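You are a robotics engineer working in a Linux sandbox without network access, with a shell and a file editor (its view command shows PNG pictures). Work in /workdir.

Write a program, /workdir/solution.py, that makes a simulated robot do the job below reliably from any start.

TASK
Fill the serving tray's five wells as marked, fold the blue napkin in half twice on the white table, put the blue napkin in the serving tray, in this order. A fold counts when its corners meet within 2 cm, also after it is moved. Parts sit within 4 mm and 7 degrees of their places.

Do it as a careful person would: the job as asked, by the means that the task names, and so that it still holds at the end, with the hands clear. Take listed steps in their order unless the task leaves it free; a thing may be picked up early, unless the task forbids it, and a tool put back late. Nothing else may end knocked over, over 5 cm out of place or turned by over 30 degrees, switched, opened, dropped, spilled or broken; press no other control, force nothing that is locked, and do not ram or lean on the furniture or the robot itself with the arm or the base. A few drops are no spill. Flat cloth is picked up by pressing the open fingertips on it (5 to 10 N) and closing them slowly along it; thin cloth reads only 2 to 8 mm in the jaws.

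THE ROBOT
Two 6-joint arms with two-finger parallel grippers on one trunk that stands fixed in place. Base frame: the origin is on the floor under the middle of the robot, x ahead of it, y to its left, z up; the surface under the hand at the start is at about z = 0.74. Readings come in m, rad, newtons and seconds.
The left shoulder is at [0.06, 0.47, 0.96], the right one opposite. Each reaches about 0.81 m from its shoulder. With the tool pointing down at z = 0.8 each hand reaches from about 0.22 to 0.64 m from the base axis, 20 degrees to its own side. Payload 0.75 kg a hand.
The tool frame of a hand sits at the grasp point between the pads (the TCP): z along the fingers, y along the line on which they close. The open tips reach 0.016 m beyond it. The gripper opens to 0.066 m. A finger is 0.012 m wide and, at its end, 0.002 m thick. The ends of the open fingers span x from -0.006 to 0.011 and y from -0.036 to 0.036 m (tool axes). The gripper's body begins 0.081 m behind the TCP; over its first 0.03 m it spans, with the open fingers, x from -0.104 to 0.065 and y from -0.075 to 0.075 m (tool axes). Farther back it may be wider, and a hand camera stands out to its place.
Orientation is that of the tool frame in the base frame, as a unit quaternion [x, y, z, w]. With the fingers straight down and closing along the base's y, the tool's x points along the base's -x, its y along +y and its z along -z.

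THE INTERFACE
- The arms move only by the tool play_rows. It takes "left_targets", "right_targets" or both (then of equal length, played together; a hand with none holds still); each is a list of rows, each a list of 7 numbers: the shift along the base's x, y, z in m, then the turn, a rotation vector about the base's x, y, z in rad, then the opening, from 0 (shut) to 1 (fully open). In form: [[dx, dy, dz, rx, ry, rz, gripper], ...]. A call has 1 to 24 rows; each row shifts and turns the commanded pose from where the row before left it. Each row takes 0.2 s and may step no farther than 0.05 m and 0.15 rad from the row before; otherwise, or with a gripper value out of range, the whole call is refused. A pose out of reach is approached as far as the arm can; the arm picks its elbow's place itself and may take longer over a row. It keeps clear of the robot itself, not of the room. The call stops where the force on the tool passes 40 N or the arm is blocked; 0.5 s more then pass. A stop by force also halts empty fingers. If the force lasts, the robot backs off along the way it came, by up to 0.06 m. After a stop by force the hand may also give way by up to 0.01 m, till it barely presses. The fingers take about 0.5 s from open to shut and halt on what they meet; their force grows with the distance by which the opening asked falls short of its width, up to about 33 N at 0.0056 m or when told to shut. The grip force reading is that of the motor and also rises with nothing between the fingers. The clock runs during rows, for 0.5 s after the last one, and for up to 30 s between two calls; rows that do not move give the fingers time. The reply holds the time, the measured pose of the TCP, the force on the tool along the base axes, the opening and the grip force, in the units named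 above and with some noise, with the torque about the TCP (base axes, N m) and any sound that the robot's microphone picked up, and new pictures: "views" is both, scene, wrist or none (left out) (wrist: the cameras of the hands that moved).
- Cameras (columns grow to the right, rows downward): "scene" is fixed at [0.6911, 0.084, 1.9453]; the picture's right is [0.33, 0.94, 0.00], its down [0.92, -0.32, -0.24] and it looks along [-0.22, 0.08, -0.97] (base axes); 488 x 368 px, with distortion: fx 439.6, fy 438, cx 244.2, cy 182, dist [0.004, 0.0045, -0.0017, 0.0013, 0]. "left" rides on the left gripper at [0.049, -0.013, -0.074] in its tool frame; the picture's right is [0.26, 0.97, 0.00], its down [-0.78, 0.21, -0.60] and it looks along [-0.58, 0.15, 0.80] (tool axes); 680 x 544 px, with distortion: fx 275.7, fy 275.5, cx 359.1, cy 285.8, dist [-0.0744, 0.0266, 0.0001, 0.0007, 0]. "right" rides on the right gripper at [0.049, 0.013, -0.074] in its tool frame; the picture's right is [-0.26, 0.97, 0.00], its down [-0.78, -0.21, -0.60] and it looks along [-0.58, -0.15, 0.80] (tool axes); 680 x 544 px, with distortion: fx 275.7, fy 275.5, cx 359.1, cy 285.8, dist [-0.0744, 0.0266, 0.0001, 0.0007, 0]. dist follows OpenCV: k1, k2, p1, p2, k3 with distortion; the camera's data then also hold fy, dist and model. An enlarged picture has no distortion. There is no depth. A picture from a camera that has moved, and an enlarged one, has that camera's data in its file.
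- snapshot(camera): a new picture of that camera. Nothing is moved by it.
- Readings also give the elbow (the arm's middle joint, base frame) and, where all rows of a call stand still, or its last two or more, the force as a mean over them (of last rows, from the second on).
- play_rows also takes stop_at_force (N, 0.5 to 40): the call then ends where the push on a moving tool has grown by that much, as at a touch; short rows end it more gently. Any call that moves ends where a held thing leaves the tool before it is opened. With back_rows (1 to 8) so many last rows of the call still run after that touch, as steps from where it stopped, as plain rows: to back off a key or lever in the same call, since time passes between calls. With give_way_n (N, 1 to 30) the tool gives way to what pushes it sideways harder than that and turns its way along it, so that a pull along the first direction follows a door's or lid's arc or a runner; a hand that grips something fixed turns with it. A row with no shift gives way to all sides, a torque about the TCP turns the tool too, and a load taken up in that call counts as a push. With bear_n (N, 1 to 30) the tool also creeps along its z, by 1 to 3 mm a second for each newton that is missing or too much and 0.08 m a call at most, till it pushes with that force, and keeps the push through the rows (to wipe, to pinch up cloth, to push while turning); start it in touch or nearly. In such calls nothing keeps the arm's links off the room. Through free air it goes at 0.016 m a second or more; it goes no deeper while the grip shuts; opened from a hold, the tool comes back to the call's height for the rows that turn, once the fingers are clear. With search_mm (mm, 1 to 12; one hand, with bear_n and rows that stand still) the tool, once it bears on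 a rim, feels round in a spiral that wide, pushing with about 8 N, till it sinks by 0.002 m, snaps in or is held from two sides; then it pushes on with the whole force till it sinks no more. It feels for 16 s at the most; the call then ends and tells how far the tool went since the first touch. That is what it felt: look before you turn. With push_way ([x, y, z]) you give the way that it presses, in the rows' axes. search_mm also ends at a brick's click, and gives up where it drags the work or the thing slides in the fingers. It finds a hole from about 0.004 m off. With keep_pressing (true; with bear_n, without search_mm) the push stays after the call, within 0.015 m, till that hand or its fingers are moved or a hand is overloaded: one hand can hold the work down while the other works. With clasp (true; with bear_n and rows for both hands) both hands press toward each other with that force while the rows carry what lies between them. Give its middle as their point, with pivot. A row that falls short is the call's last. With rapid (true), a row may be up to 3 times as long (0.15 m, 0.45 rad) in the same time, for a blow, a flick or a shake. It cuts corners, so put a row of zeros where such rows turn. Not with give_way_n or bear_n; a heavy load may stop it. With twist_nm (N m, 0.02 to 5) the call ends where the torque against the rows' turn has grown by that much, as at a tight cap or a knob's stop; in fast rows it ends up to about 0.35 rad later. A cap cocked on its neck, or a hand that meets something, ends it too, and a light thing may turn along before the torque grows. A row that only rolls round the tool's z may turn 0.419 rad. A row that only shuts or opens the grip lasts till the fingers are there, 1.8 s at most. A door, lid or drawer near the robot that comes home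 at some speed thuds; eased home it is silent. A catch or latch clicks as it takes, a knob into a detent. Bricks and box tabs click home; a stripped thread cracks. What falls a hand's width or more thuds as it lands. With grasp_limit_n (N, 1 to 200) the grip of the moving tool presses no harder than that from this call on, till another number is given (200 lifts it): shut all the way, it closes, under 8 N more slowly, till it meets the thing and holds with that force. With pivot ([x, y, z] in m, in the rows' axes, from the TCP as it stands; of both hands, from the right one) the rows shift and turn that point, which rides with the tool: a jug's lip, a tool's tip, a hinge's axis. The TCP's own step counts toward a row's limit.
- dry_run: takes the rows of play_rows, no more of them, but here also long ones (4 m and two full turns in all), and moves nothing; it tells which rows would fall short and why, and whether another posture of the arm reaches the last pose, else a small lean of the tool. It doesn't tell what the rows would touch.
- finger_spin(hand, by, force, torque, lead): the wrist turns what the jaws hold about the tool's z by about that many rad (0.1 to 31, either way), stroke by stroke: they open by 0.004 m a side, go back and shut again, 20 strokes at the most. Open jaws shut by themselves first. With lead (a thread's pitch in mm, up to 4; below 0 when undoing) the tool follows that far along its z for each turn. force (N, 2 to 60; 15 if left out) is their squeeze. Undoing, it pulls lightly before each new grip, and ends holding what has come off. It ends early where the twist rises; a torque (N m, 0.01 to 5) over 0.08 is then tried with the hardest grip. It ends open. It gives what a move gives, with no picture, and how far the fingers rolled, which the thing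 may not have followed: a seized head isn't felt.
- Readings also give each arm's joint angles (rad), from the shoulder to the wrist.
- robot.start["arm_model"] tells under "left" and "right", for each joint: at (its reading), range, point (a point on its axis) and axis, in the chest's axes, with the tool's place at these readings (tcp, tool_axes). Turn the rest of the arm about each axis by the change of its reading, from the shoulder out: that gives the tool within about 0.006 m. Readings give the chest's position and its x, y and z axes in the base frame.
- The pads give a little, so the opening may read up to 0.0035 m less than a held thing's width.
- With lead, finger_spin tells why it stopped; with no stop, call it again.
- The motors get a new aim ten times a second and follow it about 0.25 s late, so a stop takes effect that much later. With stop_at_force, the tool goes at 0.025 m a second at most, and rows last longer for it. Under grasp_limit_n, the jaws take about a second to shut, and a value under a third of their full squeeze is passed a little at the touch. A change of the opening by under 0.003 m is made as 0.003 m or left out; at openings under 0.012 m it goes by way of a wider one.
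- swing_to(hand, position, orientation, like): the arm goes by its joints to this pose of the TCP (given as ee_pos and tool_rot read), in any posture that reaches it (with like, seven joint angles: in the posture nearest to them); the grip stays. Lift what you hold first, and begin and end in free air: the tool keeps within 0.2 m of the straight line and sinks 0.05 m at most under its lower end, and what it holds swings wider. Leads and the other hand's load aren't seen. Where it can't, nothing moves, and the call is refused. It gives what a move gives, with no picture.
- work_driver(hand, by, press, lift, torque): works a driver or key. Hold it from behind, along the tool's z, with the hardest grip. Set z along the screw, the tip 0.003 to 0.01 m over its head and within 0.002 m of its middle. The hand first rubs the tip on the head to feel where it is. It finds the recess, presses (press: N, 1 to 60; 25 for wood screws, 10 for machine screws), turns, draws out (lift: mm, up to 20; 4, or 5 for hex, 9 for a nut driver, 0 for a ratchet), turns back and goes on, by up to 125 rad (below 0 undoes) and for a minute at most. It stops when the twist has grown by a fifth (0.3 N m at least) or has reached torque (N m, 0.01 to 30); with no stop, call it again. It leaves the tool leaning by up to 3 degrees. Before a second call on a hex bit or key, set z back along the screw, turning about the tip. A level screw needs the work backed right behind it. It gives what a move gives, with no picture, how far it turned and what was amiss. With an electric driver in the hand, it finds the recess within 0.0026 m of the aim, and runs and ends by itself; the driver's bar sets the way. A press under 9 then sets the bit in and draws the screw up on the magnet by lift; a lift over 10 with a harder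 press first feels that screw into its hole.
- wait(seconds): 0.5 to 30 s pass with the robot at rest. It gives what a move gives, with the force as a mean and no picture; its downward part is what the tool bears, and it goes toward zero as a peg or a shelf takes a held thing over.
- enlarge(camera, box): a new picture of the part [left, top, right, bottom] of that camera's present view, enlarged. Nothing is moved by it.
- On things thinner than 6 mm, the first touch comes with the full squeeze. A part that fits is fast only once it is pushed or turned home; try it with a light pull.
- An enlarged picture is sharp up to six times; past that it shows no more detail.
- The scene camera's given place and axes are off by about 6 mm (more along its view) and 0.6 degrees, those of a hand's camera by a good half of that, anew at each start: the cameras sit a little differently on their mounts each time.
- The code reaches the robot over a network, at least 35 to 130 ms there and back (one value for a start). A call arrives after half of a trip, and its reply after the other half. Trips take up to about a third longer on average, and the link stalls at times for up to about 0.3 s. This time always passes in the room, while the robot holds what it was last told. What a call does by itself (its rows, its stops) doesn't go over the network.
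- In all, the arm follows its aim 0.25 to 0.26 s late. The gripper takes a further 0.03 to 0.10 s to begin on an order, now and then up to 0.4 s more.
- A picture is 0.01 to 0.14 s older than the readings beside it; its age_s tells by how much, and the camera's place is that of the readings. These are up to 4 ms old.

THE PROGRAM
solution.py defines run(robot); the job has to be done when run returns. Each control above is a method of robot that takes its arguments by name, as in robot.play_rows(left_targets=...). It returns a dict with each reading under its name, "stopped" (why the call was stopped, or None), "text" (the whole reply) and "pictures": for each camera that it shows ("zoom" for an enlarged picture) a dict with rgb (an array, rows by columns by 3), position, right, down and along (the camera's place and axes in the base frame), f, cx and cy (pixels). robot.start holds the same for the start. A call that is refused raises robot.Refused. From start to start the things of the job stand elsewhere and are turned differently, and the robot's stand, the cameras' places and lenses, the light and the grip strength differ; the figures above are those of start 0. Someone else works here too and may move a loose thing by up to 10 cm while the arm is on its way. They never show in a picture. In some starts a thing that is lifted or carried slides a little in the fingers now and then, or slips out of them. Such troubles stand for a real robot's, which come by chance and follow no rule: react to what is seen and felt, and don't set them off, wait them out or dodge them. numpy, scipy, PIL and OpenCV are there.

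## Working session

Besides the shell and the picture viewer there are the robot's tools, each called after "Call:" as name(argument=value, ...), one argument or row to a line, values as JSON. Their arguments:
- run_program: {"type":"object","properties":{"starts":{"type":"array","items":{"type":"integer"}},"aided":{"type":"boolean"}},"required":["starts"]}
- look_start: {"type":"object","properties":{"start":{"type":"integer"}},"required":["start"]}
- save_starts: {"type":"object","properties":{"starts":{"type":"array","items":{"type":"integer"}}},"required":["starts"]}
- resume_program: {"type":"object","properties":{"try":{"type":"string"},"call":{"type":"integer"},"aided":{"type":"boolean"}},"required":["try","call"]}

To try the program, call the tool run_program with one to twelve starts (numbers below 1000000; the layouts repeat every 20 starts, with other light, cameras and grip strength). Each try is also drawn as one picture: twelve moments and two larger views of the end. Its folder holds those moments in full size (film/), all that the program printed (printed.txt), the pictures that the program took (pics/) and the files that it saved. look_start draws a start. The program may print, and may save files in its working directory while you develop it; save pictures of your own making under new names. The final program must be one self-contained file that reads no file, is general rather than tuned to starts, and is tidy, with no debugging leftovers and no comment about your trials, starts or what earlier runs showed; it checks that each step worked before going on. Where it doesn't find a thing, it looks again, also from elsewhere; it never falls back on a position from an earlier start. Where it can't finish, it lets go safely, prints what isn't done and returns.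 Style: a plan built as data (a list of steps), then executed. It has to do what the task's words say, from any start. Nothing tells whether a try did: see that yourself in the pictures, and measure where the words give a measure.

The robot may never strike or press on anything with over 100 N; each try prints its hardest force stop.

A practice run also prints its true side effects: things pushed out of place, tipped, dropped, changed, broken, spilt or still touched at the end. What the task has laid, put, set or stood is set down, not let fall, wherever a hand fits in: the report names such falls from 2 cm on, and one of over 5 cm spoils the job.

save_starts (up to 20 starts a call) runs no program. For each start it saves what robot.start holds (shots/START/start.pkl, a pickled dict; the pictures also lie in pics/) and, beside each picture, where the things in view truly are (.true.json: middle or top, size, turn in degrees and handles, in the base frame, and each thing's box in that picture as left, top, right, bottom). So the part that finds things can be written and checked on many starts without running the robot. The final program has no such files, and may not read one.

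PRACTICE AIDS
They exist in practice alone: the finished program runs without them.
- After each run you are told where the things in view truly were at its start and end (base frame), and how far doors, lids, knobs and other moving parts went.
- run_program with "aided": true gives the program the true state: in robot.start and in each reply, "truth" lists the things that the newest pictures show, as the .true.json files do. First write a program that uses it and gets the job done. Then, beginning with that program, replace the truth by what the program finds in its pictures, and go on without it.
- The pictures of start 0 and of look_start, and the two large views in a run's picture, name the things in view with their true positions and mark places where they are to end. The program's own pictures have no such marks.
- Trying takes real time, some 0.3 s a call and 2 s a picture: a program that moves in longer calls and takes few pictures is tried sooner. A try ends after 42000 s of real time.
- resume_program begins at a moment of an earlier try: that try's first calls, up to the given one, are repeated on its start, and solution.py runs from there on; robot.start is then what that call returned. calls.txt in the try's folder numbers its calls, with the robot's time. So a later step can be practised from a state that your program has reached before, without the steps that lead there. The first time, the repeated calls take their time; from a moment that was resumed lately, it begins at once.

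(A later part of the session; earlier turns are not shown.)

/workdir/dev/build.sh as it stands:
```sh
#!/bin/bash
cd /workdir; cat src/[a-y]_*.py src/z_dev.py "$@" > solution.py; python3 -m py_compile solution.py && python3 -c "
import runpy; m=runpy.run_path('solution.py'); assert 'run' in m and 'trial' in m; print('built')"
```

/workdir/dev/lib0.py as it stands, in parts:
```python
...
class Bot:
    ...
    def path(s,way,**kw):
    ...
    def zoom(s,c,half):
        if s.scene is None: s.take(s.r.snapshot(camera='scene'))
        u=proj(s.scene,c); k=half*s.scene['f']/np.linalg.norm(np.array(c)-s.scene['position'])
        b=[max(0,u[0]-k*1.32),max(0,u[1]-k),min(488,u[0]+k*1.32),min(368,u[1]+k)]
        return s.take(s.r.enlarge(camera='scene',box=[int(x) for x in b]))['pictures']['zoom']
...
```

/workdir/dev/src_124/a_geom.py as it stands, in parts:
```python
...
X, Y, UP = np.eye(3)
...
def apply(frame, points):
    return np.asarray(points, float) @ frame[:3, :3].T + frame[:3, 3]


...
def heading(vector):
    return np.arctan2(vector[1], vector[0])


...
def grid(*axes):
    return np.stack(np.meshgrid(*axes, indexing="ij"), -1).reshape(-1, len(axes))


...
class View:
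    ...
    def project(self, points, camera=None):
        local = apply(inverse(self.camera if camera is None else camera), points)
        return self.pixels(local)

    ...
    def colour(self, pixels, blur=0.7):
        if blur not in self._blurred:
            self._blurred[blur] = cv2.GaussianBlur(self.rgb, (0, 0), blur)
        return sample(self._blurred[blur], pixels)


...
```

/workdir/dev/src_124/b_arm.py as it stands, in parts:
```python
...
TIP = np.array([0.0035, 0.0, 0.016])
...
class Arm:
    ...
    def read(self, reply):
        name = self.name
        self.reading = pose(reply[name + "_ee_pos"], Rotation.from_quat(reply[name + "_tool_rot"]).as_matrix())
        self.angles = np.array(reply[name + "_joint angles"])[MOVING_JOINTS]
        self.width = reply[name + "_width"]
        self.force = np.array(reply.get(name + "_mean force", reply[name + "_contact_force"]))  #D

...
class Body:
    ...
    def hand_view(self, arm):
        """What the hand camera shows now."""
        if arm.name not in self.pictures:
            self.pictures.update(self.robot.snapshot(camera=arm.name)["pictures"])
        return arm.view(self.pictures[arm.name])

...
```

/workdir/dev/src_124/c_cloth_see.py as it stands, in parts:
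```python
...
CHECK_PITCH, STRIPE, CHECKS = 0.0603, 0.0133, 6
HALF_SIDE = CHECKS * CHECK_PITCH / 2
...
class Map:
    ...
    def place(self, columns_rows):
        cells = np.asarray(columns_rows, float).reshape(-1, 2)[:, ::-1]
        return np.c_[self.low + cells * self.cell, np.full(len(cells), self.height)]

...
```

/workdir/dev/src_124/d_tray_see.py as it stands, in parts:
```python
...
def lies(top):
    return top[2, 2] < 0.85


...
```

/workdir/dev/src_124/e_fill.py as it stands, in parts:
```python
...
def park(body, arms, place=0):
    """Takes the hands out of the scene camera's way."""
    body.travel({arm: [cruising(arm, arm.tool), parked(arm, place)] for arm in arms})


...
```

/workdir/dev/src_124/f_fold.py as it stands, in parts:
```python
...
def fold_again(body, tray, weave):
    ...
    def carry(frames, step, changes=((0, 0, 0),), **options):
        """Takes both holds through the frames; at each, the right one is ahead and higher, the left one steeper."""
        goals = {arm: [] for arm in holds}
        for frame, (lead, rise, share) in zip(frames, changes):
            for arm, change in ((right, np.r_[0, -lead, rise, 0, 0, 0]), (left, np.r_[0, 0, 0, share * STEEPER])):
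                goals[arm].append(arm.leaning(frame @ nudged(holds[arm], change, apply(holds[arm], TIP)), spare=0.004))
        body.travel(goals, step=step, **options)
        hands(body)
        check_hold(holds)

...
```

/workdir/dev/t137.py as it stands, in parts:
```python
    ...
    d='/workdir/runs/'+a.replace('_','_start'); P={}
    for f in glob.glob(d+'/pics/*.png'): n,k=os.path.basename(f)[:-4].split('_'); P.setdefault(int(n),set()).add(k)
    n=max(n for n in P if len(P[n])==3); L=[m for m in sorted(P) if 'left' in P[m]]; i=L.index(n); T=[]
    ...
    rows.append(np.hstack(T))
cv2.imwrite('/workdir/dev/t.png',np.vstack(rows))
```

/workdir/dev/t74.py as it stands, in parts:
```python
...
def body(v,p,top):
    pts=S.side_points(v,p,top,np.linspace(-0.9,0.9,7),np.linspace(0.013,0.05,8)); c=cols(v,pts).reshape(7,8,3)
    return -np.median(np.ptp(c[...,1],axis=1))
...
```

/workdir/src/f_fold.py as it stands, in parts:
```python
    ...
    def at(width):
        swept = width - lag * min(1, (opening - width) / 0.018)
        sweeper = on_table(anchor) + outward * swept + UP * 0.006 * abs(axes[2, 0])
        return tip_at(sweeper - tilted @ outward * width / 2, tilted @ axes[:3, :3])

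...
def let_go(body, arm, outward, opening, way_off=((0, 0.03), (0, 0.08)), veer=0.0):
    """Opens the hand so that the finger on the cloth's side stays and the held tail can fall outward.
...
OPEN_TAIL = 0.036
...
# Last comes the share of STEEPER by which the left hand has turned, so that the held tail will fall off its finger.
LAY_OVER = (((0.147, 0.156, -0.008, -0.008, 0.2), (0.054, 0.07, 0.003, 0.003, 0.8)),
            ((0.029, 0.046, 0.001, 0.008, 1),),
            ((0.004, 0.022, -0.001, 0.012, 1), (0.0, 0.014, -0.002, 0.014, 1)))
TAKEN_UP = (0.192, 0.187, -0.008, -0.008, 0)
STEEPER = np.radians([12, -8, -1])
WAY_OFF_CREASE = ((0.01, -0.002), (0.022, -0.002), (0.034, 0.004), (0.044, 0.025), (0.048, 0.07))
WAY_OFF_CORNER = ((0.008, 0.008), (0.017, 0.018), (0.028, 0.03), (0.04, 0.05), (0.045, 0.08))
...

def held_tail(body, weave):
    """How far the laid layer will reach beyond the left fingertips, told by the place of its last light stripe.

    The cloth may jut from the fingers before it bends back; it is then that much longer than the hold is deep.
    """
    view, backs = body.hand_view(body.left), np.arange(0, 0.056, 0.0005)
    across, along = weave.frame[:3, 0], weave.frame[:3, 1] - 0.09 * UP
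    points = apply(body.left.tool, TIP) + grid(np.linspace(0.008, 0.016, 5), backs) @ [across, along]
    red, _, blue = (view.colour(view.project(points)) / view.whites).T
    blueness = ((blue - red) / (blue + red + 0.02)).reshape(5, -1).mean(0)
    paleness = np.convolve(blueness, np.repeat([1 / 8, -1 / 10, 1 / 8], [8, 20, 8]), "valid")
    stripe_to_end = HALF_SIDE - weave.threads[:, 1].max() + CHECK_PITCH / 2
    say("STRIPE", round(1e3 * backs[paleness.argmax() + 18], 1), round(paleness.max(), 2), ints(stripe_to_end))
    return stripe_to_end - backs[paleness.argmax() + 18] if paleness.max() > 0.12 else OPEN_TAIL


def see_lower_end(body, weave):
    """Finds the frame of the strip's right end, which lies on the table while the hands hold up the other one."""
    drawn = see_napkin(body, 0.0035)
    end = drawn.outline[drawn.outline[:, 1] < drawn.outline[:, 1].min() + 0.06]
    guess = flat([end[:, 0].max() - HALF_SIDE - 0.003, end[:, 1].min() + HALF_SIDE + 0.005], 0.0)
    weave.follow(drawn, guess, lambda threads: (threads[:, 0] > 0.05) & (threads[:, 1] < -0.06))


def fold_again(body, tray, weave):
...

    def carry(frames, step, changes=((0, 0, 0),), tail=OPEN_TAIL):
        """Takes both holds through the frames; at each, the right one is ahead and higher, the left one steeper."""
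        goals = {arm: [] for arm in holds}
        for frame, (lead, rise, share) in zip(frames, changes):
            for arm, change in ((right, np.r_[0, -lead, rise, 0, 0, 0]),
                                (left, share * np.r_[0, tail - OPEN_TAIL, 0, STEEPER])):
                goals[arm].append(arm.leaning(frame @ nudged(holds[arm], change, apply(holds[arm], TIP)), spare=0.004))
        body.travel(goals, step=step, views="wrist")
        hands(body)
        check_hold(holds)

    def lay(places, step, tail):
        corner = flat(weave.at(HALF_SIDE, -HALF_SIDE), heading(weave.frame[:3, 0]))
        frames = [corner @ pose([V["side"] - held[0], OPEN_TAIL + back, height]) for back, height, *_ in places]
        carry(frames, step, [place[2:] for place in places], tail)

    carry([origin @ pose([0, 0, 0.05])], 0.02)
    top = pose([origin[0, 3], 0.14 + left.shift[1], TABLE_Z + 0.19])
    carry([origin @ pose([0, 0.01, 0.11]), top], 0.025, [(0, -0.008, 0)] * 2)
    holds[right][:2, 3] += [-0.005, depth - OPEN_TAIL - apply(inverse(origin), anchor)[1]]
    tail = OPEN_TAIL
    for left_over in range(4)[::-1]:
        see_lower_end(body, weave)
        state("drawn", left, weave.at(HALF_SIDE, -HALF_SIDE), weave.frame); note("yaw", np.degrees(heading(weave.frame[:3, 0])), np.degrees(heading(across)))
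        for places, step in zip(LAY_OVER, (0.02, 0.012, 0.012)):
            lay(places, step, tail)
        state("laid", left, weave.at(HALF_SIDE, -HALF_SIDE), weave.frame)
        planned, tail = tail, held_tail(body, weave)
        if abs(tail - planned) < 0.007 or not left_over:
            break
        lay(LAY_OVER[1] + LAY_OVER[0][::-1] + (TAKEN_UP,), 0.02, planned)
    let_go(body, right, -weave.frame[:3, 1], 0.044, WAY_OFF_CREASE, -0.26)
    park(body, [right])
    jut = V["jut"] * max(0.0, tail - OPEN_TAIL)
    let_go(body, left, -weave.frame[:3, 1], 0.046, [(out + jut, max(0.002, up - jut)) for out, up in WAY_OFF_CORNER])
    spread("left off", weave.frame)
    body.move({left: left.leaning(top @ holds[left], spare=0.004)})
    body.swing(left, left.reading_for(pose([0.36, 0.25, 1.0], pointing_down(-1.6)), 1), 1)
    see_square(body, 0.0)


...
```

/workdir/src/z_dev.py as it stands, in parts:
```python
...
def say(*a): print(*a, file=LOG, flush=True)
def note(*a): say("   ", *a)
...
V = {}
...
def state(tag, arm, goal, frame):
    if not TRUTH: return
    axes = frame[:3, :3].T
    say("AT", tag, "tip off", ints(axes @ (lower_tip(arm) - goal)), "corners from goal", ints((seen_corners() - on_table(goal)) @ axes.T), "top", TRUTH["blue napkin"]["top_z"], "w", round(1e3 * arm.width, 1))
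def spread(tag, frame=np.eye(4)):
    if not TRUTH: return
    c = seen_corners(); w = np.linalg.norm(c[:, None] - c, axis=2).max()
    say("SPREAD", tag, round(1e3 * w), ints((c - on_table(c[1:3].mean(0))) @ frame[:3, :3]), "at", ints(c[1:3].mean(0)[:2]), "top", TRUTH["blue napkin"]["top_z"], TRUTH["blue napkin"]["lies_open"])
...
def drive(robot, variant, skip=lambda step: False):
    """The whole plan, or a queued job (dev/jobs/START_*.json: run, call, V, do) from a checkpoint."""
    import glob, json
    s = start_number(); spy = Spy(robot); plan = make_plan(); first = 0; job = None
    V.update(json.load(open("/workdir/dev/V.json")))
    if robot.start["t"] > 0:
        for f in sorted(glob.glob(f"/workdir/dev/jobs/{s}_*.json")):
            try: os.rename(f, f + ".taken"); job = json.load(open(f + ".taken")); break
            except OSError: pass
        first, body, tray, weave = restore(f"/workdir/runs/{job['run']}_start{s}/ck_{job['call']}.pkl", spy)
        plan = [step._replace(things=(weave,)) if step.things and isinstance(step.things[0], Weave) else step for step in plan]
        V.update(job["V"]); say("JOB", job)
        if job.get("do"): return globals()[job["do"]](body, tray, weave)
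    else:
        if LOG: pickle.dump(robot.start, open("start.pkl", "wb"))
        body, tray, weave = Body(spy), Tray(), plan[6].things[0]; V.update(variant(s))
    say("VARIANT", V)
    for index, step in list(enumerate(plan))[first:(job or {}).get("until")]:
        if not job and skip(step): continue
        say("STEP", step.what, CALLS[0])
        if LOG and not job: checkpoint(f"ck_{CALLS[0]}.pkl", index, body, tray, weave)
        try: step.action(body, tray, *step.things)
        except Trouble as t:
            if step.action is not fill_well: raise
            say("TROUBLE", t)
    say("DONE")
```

Call:
resume_program(
  try="124_start553",
  call=35,
  aided=true,
)

```text
start 553: the program ran to its end; ended at 135 s after 28 calls; force stops 0; side effects: none; picture: runs/126_start553/film.png
truly, at the start (base frame, m): serving tray middle [0.611, 0.399, 0.756], turned 2.0 degrees; juice glass middle [0.696, 0.392, 0.786], turned 2.0 degrees; green dip pot middle [0.655, 0.296, 0.769], turned 2.0 degrees; yellow butter pot middle [0.555, 0.292, 0.767], turned 2.0 degrees; white salt shaker middle [0.516, 0.385, 0.773], turned 2.0 degrees; black pepper shaker middle [0.601, 0.388, 0.773], turned 2.0 degrees; blue napkin middle [0.434, -0.015, 0.74], its own corners [[0.254, 0.178, 0.741], [0.245, -0.185, 0.741], [0.605, -0.201, 0.741], [0.614, 0.162, 0.741]], 100% lying open; white table top [0.52, 0.18, 0.74], turned -90.0 degrees; serving tray top [0.612, 0.357, 0.746], turned 2.0 degrees; red screw cap middle [0.28, -0.378, 0.757], turned 0.0 degrees; white dripper middle [0.355, -0.403, 0.76], turned 0.0 degrees
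truly, at the end (base frame, m): serving tray middle [0.611, 0.399, 0.756], turned 2.0 degrees; juice glass middle [0.696, 0.392, 0.786], turned 2.0 degrees; green dip pot middle [0.655, 0.296, 0.769], turned 2.0 degrees; yellow butter pot middle [0.555, 0.292, 0.767], turned 2.0 degrees; white salt shaker middle [0.516, 0.385, 0.773], turned 2.0 degrees; black pepper shaker middle [0.601, 0.388, 0.773], turned 2.0 degrees; blue napkin middle [0.458, -0.009, 0.744], its own corners [[0.558, -0.08, 0.742], [0.556, -0.078, 0.741], [0.556, -0.083, 0.741], [0.55, -0.082, 0.742]], 27% lying open; white table top [0.52, 0.18, 0.74], turned -90.0 degrees; serving tray top [0.612, 0.357, 0.746], turned 2.0 degrees; blue screw cap middle [0.28, -0.508, 0.757], turned 0.0 degrees; yellow screw cap middle [0.28, -0.443, 0.757], turned 0.0 degrees; green screw cap middle [0.28, -0.573, 0.757], turned 0.0 degrees; white dripper middle [0.355, -0.499, 0.76], turned 0.0 degrees; white dripper middle [0.355, -0.547, 0.76], turned 0.0 degrees; white dripper middle [0.355, -0.451, 0.76], turned 0.0 degrees; red screw cap middle [0.28, -0.378, 0.757], turned 0.0 degrees
```

Call:
resume_program(
  try="124_start567",
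  call=35,
  aided=true,
)

```text
start 567: the program ran to its end; ended at 156 s after 46 calls; force stops 0; side effects: none; picture: runs/127_start567/film.png
truly, at the start (base frame, m): serving tray middle [0.461, 0.385, 0.756], turned 177.0 degrees; juice glass middle [0.377, 0.399, 0.786], turned 177.0 degrees; green dip pot middle [0.427, 0.492, 0.769], turned 177.0 degrees; yellow butter pot middle [0.526, 0.487, 0.767], turned 177.0 degrees; white salt shaker middle [0.557, 0.39, 0.773], turned 177.0 degrees; black pepper shaker middle [0.472, 0.394, 0.773], turned 177.0 degrees; blue napkin middle [0.481, -0.078, 0.74], its own corners [[0.306, 0.119, 0.741], [0.288, -0.244, 0.741], [0.647, -0.268, 0.741], [0.665, 0.094, 0.741]], 100% lying open; white table top [0.57, 0.13, 0.74], turned -90.0 degrees; serving tray top [0.463, 0.426, 0.746], turned 177.0 degrees
truly, at the end (base frame, m): serving tray middle [0.461, 0.385, 0.756], turned 177.0 degrees; juice glass middle [0.377, 0.399, 0.786], turned 177.0 degrees; green dip pot middle [0.427, 0.492, 0.769], turned 177.0 degrees; yellow butter pot middle [0.526, 0.487, 0.767], turned 177.0 degrees; white salt shaker middle [0.557, 0.39, 0.773], turned 177.0 degrees; black pepper shaker middle [0.472, 0.394, 0.773], turned 177.0 degrees; blue napkin middle [0.459, -0.043, 0.744], its own corners [[0.562, -0.122, 0.747], [0.552, -0.109, 0.741], [0.551, -0.112, 0.741], [0.553, -0.125, 0.742]], 26% lying open; white table top [0.57, 0.13, 0.74], turned -90.0 degrees; serving tray top [0.463, 0.426, 0.746], turned 177.0 degrees; yellow screw cap middle [0.33, -0.493, 0.757], turned 0.0 degrees; blue screw cap middle [0.33, -0.558, 0.757], turned 0.0 degrees; red screw cap middle [0.33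, -0.428, 0.757], turned 0.0 degrees; green screw cap middle [0.33, -0.623, 0.757], turned 0.0 degrees; white dripper middle [0.405, -0.501, 0.76], turned 0.0 degrees; white dripper middle [0.405, -0.453, 0.76], turned 0.0 degrees; white dripper middle [0.405, -0.549, 0.76], turned 0.0 degrees
```

Call:
resume_program(
  try="124_start562",
  call=38,
  aided=true,
)

```text
start 562: the program ran to its end; ended at 137 s after 37 calls; force stops 0; side effects: none; picture: runs/128_start562/film.png
truly, at the start (base frame, m): serving tray middle [0.565, 0.343, 0.756], turned -88.0 degrees; juice glass middle [0.557, 0.258, 0.786], turned -88.0 degrees; green dip pot middle [0.461, 0.3, 0.769], turned -88.0 degrees; yellow butter pot middle [0.458, 0.4, 0.767], turned -88.0 degrees; white salt shaker middle [0.552, 0.438, 0.773], turned -88.0 degrees; black pepper shaker middle [0.554, 0.353, 0.773], turned -88.0 degrees; blue napkin middle [0.442, -0.074, 0.74], its own corners [[0.27, 0.125, 0.741], [0.247, -0.237, 0.741], [0.606, -0.266, 0.741], [0.628, 0.096, 0.741]], 100% lying open; white table top [0.52, 0.13, 0.74], turned -90.0 degrees; serving tray top [0.523, 0.342, 0.746], turned -88.0 degrees
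truly, at the end (base frame, m): serving tray middle [0.565, 0.343, 0.756], turned -88.0 degrees; juice glass middle [0.557, 0.258, 0.786], turned -88.0 degrees; green dip pot middle [0.461, 0.3, 0.769], turned -88.0 degrees; yellow butter pot middle [0.458, 0.4, 0.767], turned -88.0 degrees; white salt shaker middle [0.552, 0.438, 0.773], turned -88.0 degrees; black pepper shaker middle [0.554, 0.353, 0.773], turned -88.0 degrees; blue napkin middle [0.464, -0.023, 0.744], its own corners [[0.578, -0.08, 0.742], [0.57, -0.072, 0.741], [0.57, -0.077, 0.741], [0.567, -0.086, 0.742]], 27% lying open; white table top [0.52, 0.13, 0.74], turned -90.0 degrees; serving tray top [0.523, 0.342, 0.746], turned -88.0 degrees; yellow screw cap middle [0.28, -0.493, 0.757], turned 0.0 degrees; blue screw cap middle [0.28, -0.558, 0.757], turned 0.0 degrees; red screw cap middle [0.28, -0.428, 0.757], turned 0.0 degrees; white dripper middle [0.355, -0.501, 0.76], turned 0.0 degrees; white dripper middle [0.355, -0.549, 0.76], turned 0.0 degrees; green screw cap middle [0.28, -0.623, 0.757], turned 0.0 degrees; white dripper middle [0.355, -0.453, 0.76], turned 0.0 degrees
```

```bash
cd /workdir; for r in 125_start552 126_start553 127_start567 128_start562; do echo $r; grep -h "STRIPE\|AT laid\|AT drawn\|SPREAD\|TROUBLE" runs/$r/log.txt | sed 's/, /,/g' | cut -c1-150; done; rm dev/jobs/557_*
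```

```text
125_start552
AT drawn tip off [-34,231,188] corners from goal [[3,250,196],[1,5,1],[-1,1,1],[-8,245,199]] top 0.941 w 1.9
AT laid tip off [-32,37,14] corners from goal [[0,59,29],[1,-8,1],[1,-12,1],[-11,52,29]] top 0.776 w 2.2
STRIPE 10.0 0.34 67
AT drawn tip off [-37,237,183] corners from goal [[-5,265,189],[1,4,1],[-1,0,1],[-15,257,192]] top 0.937 w 1.9
AT laid tip off [-32,58,15] corners from goal [[-1,83,25],[1,-11,1],[0,-14,1],[-10,73,30]] top 0.777 w 2.2
STRIPE 40.5 0.13 67
AT drawn tip off [-35,236,184] corners from goal [[-2,262,189],[0,3,1],[-1,0,1],[-12,255,193]] top 0.938 w 1.9
AT laid tip off [-33,28,12] corners from goal [[-1,48,31],[3,8,1],[2,5,1],[-13,42,31]] top 0.773 w 1.9
STRIPE 25.5 0.43 67
AT drawn tip off [-35,226,185] corners from goal [[-3,254,189],[1,3,1],[-1,1,1],[-13,246,193]] top 0.938 w 1.9
AT laid tip off [-29,41,18] corners from goal [[0,63,30],[3,3,1],[1,0,1],[-8,53,35]] top 0.776 w 1.9
STRIPE 13.0 0.08 67
SPREAD left off 17 [[13,-10,1],[0,1,1],[0,-1,1],[1,-16,1]] at [552,-76] top 0.76 0.26
126_start553
AT drawn tip off [-46,231,187] corners from goal [[-12,250,201],[0,3,1],[0,-2,1],[-19,246,201]] top 0.943 w 2.1
AT laid tip off [-32,37,12] corners from goal [[-2,56,32],[3,2,1],[3,-2,1],[-10,47,33]] top 0.774 w 2.1
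STRIPE 31.0 0.46 67
SPREAD left off 8 [[2,0,2],[0,3,1],[0,-3,1],[-6,-1,2]] at [553,-79] top 0.766 0.27
127_start567
AT drawn tip off [-33,231,187] corners from goal [[4,249,198],[0,4,1],[0,0,1],[-7,245,199]] top 0.941 w 2.0
AT laid tip off [-30,37,16] corners from goal [[-2,60,34],[1,-1,1],[-1,-5,1],[-8,48,33]] top 0.778 w 2.0
STRIPE 12.0 0.23 67
AT drawn tip off [-38,231,183] corners from goal [[-8,258,193],[0,4,1],[-1,0,1],[-16,251,193]] top 0.937 w 2.0
AT laid tip off [-31,54,15] corners from goal [[-2,79,29],[2,-6,1],[1,-9,1],[-9,69,30]] top 0.776 w 2.0
STRIPE 47.0 0.16 67
AT drawn tip off [-35,239,184] corners from goal [[-4,264,193],[0,3,1],[-1,0,1],[-12,258,193]] top 0.937 w 2.0
AT laid tip off [-33,18,15] corners from goal [[-6,44,28],[2,3,1],[2,0,1],[-14,33,32]] top 0.774 w 2.0
STRIPE 30.0 0.5 67
AT drawn tip off [-34,225,185] corners from goal [[-3,251,193],[0,3,1],[-1,0,1],[-11,244,193]] top 0.937 w 2.0
AT laid tip off [-29,36,16] corners from goal [[-3,61,33],[1,-6,1],[0,-9,1],[-8,50,32]] top 0.776 w 2.0
STRIPE 12.0 0.22 67
SPREAD left off 18 [[10,-12,7],[1,1,1],[-1,-1,1],[1,-15,2]] at [553,-113] top 0.76 0.26
128_start562
AT drawn tip off [-43,226,186] corners from goal [[-6,256,198],[2,5,1],[0,0,1],[-21,249,202]] top 0.945 w 2.0
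AT laid tip off [-33,35,14] corners from goal [[-3,64,34],[4,1,1],[2,-4,1],[-15,51,38]] top 0.779 w 2.0
STRIPE 14.5 0.31 67
AT drawn tip off [-47,234,182] corners from goal [[-17,270,193],[3,5,1],[0,0,1],[-27,260,197]] top 0.94 w 2.0
AT laid tip off [-32,51,15] corners from goal [[-3,79,34],[4,10,1],[3,5,1],[-14,67,38]] top 0.78 w 2.0
STRIPE 15.0 0.24 67
SPREAD left off 14 [[8,-6,2],[0,3,1],[0,-3,1],[-4,-11,2]] at [570,-64] top 0.767 0.27
```

```bash
cd /workdir; cat > dev/t138.py <<'EOF'
"""left pictures at the given calls' neighbourhood: t138.py RUN_START ... shows each laid pose (left and right)"""
import sys,glob,cv2,numpy as np,os,re
rows=[]
for a in sys.argv[1:]:
    d='/workdir/runs/'+a.replace('_','_start'); P={}
    for f in glob.glob(d+'/pics/*.png'): n,k=os.path.basename(f)[:-4].split('_'); P.setdefault(int(n),set()).add(k)
    both=[n for n in sorted(P) if P[n]=={'left','right'}]; zoom=[n for n in sorted(P) if 'zoom' in P[n]]
    laid=[]
    for z in zoom:
        after=[n for n in both if n>z and not any(z<y<n for y in zoom)]
        if len(after) in (3,4) and z>zoom[0] and (laid or True): laid.append(after[2])
    T=[]
    for n in laid[-4:]:
        im=cv2.imread(f'{d}/pics/{n:03d}_left.png')[70:400,90:470]; im=cv2.resize(im,(380,330)); cv2.putText(im,f'{a} {n}',(4,14),0,0.45,(0,0,255),1); T.append(im)
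    T+=[0*T[0]]*(4-len(T)); rows.append(np.hstack(T))
cv2.imwrite('/workdir/dev/t.png',np.vstack(rows))
EOF
python3 dev/t138.py 125_552 127_567 128_562
```

```text
(no output)
```

View /workdir/dev/t.png

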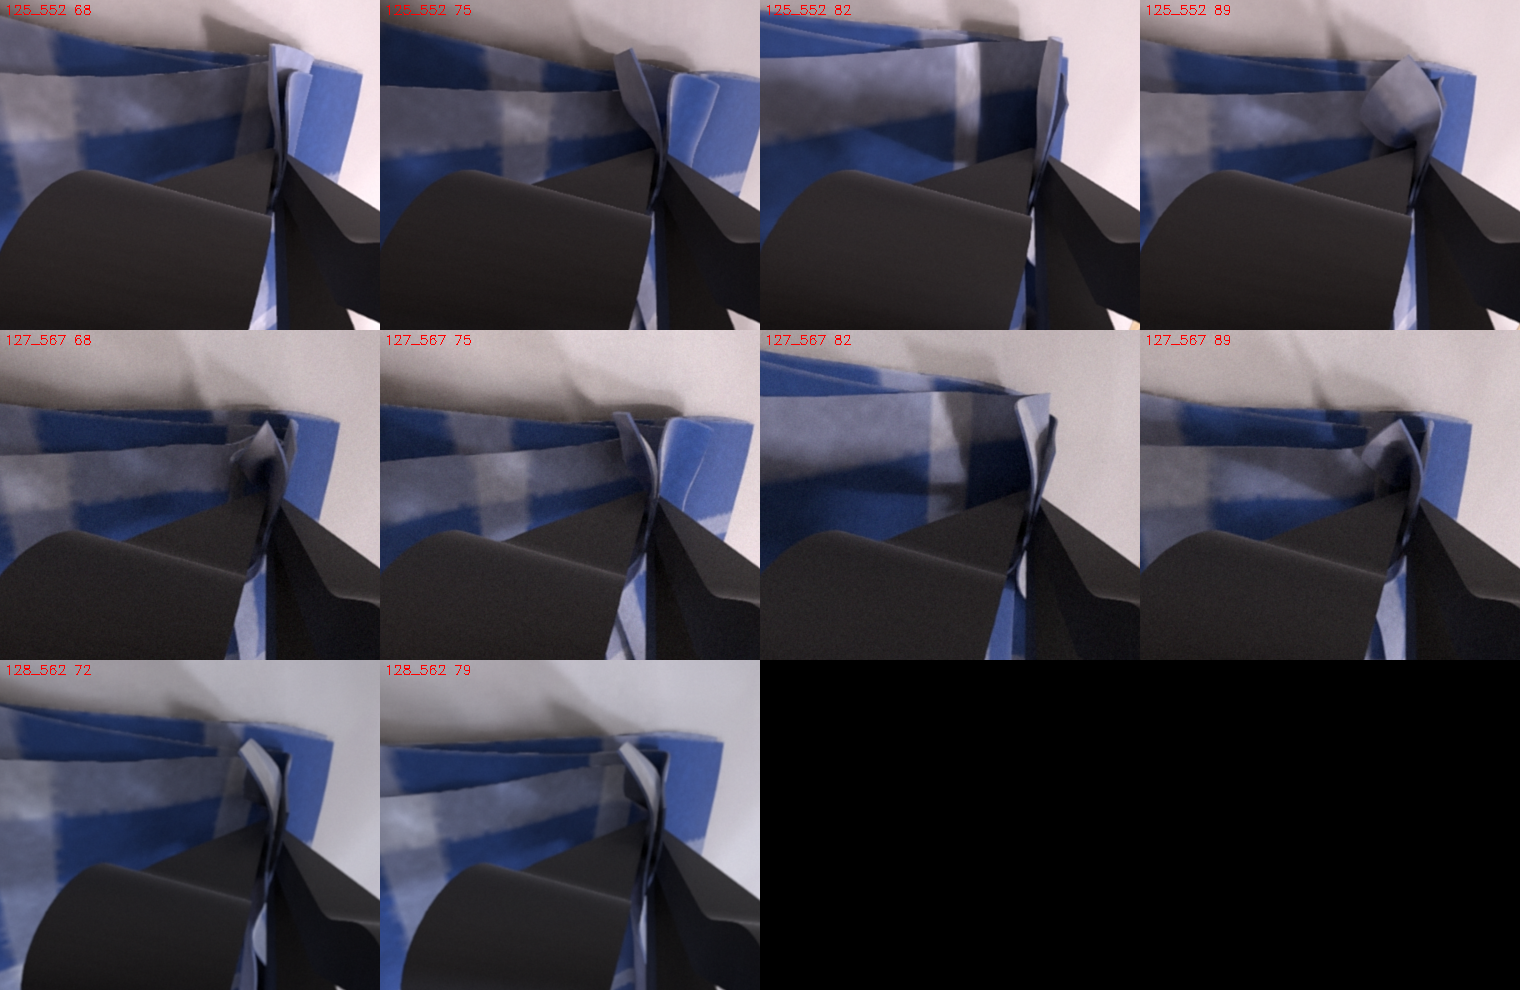

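```bash
cd /workdir; python3 - <<'EOF'
p='src/f_fold.py'; t=open(p).read()
a=t.index('def held_tail('); b=t.index('def see_lower_end(')
t=t[:a]+'''def slack_at_hold(body, weave):
    """How much of the laid layer bulges out before the left fingertips, told by where its last light stripe lies."""
    view, slacks = body.hand_view(body.left), np.arange(-0.017, 0.035, 0.0005)
    backs = HALF_SIDE - weave.threads[:, 1].max() + CHECK_PITCH / 2 - OPEN_TAIL - slacks
    across, along = weave.frame[:3, 0], weave.frame[:3, 1] - 0.09 * UP
    points = apply(body.left.tool, TIP) + grid(np.linspace(0.008, 0.016, 5), backs) @ [across, along]
    red, _, blue = (view.colour(view.project(points)) / view.whites).T
    blueness = ((blue - red) / (blue + red + 0.02)).reshape(5, -1).mean(0)
    paleness = np.convolve(blueness, np.repeat([1 / 8, -1 / 10, 1 / 8], [8, 20, 8]), "valid")
    say("STRIPE", round(1e3 * backs[paleness.argmax() + 18], 1), round(paleness.max(), 2))
    return slacks[paleness.argmax() + 18] if paleness.max() > 0.2 else slacks[-1]


'''+t[b:]
t=t.replace("def carry(frames, step, changes=((0, 0, 0),), tail=OPEN_TAIL):","def carry(frames, step, changes=((0, 0, 0),)):")
t=t.replace('''((right, np.r_[0, -lead, rise, 0, 0, 0]),
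                                (left, share * np.r_[0, tail - OPEN_TAIL, 0, STEEPER])):''','''((right, np.r_[0, -lead, rise, 0, 0, 0]), (left, np.r_[0, 0, 0, share * STEEPER])):''')
t=t.replace("def lay(places, step, tail):","def lay(places, step):").replace("[place[2:] for place in places], tail)","[place[2:] for place in places])")
a=t.index('    tail = OPEN_TAIL\n'); b=t.index('    spread("left off"')
t=t[:a]+'''    for let_down in V["let_down"]:
        see_lower_end(body, weave)
        state("drawn", left, weave.at(HALF_SIDE, -HALF_SIDE), weave.frame); note("yaw", np.degrees(heading(weave.frame[:3, 0])), np.degrees(heading(across)))
        upright = (HALF_SIDE - OPEN_TAIL + let_down, HALF_SIDE - OPEN_TAIL + 0.003 - let_down, -0.008, -0.008, 0.2)
        lay((upright, *LAY_OVER[0]), 0.02)
        for places in LAY_OVER[1:]:
            lay(places, 0.012)
        state("laid", left, weave.at(HALF_SIDE, -HALF_SIDE), weave.frame)
        slack = slack_at_hold(body, weave)
        if slack < 0.008 or let_down == V["let_down"][-1]:
            break
        lay((*LAY_OVER[1], *LAY_OVER[0], upright, TAKEN_UP), 0.02)
    let_go(body, right, -weave.frame[:3, 1], 0.044, WAY_OFF_CREASE, -0.26)
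    park(body, [right])
    jut = 0.01 * (slack > 0.008)
    let_go(body, left, -weave.frame[:3, 1], 0.046, [(out + jut, max(0.002, up - jut)) for out, up in WAY_OFF_CORNER])
'''+t[b:]
t=t.replace("LAY_OVER = (((0.147, 0.156, -0.008, -0.008, 0.2), (0.054, 0.07, 0.003, 0.003, 0.8)),","LAY_OVER = (((0.054, 0.07, 0.003, 0.003, 0.8),),")
open(p,'w').write(t)
EOF
cat > dev/e39.py <<'EOF'
DOWNS = {552: 0.006, 553: 0.014, 567: 0.014, 562: 0.006, 557: 0.006, 556: 0.014, 549: 0.006, 564: 0.014, 554: 0.006, 301: 0.014, 560: 0.006, 563: 0.014}
def trial(robot):
    def variant(s):
        d = DOWNS.get(s, 0.01); return {"let_down": [d, d + 0.008, d + 0.016], "kind": f"down={d}"}
    drive(robot, variant, lambda step: step.action in (fill_well, lay_in_tray, straighten, check_tray))
EOF
echo '{"depth": 0.023, "side": -0.001, "let_down": [0.008, 0.016, 0.024]}' > dev/V.json; dev/build.sh dev/e39.py; sed -n '/^def fold_again/,/^def see_square/p' src/f_fold.py | tail -45
```

```text
built
    holds = {arm: inverse(origin) @ tip_at(tip + (arm is right) * 0.002 * across, arm.tool)
             for arm, tip in tips.items()}

    def carry(frames, step, changes=((0, 0, 0),)):
        """Takes both holds through the frames; at each, the right one is ahead and higher, the left one steeper."""
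        goals = {arm: [] for arm in holds}
        for frame, (lead, rise, share) in zip(frames, changes):
            for arm, change in ((right, np.r_[0, -lead, rise, 0, 0, 0]), (left, np.r_[0, 0, 0, share * STEEPER])):
                goals[arm].append(arm.leaning(frame @ nudged(holds[arm], change, apply(holds[arm], TIP)), spare=0.004))
        body.travel(goals, step=step, views="wrist")
        hands(body)
        check_hold(holds)

    def lay(places, step):
        corner = flat(weave.at(HALF_SIDE, -HALF_SIDE), heading(weave.frame[:3, 0]))
        frames = [corner @ pose([V["side"] - held[0], OPEN_TAIL + back, height]) for back, height, *_ in places]
        carry(frames, step, [place[2:] for place in places])

    carry([origin @ pose([0, 0, 0.05])], 0.02)
    top = pose([origin[0, 3], 0.14 + left.shift[1], TABLE_Z + 0.19])
    carry([origin @ pose([0, 0.01, 0.11]), top], 0.025, [(0, -0.008, 0)] * 2)
    holds[right][:2, 3] += [-0.005, depth - OPEN_TAIL - apply(inverse(origin), anchor)[1]]
    for let_down in V["let_down"]:
        see_lower_end(body, weave)
        state("drawn", left, weave.at(HALF_SIDE, -HALF_SIDE), weave.frame); note("yaw", np.degrees(heading(weave.frame[:3, 0])), np.degrees(heading(across)))
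        upright = (HALF_SIDE - OPEN_TAIL + let_down, HALF_SIDE - OPEN_TAIL + 0.003 - let_down, -0.008, -0.008, 0.2)
        lay((upright, *LAY_OVER[0]), 0.02)
        for places in LAY_OVER[1:]:
            lay(places, 0.012)
        state("laid", left, weave.at(HALF_SIDE, -HALF_SIDE), weave.frame)
        slack = slack_at_hold(body, weave)
        if slack < 0.008 or let_down == V["let_down"][-1]:
            break
        lay((*LAY_OVER[1], *LAY_OVER[0], upright, TAKEN_UP), 0.02)
    let_go(body, right, -weave.frame[:3, 1], 0.044, WAY_OFF_CREASE, -0.26)
    park(body, [right])
    jut = 0.01 * (slack > 0.008)
    let_go(body, left, -weave.frame[:3, 1], 0.046, [(out + jut, max(0.002, up - jut)) for out, up in WAY_OFF_CORNER])
    spread("left off", weave.frame)
    body.move({left: left.leaning(top @ holds[left], spare=0.004)})
    body.swing(left, left.reading_for(pose([0.36, 0.25, 1.0], pointing_down(-1.6)), 1), 1)
    see_square(body, 0.0)


def see_square(body, floor):
```

```bash
cd /workdir; dev/build.sh dev/e39.py; ls runs | tail -3; ls dev/jobs | grep -v taken
```

```text
built
126_start553
127_start567
128_start562
```

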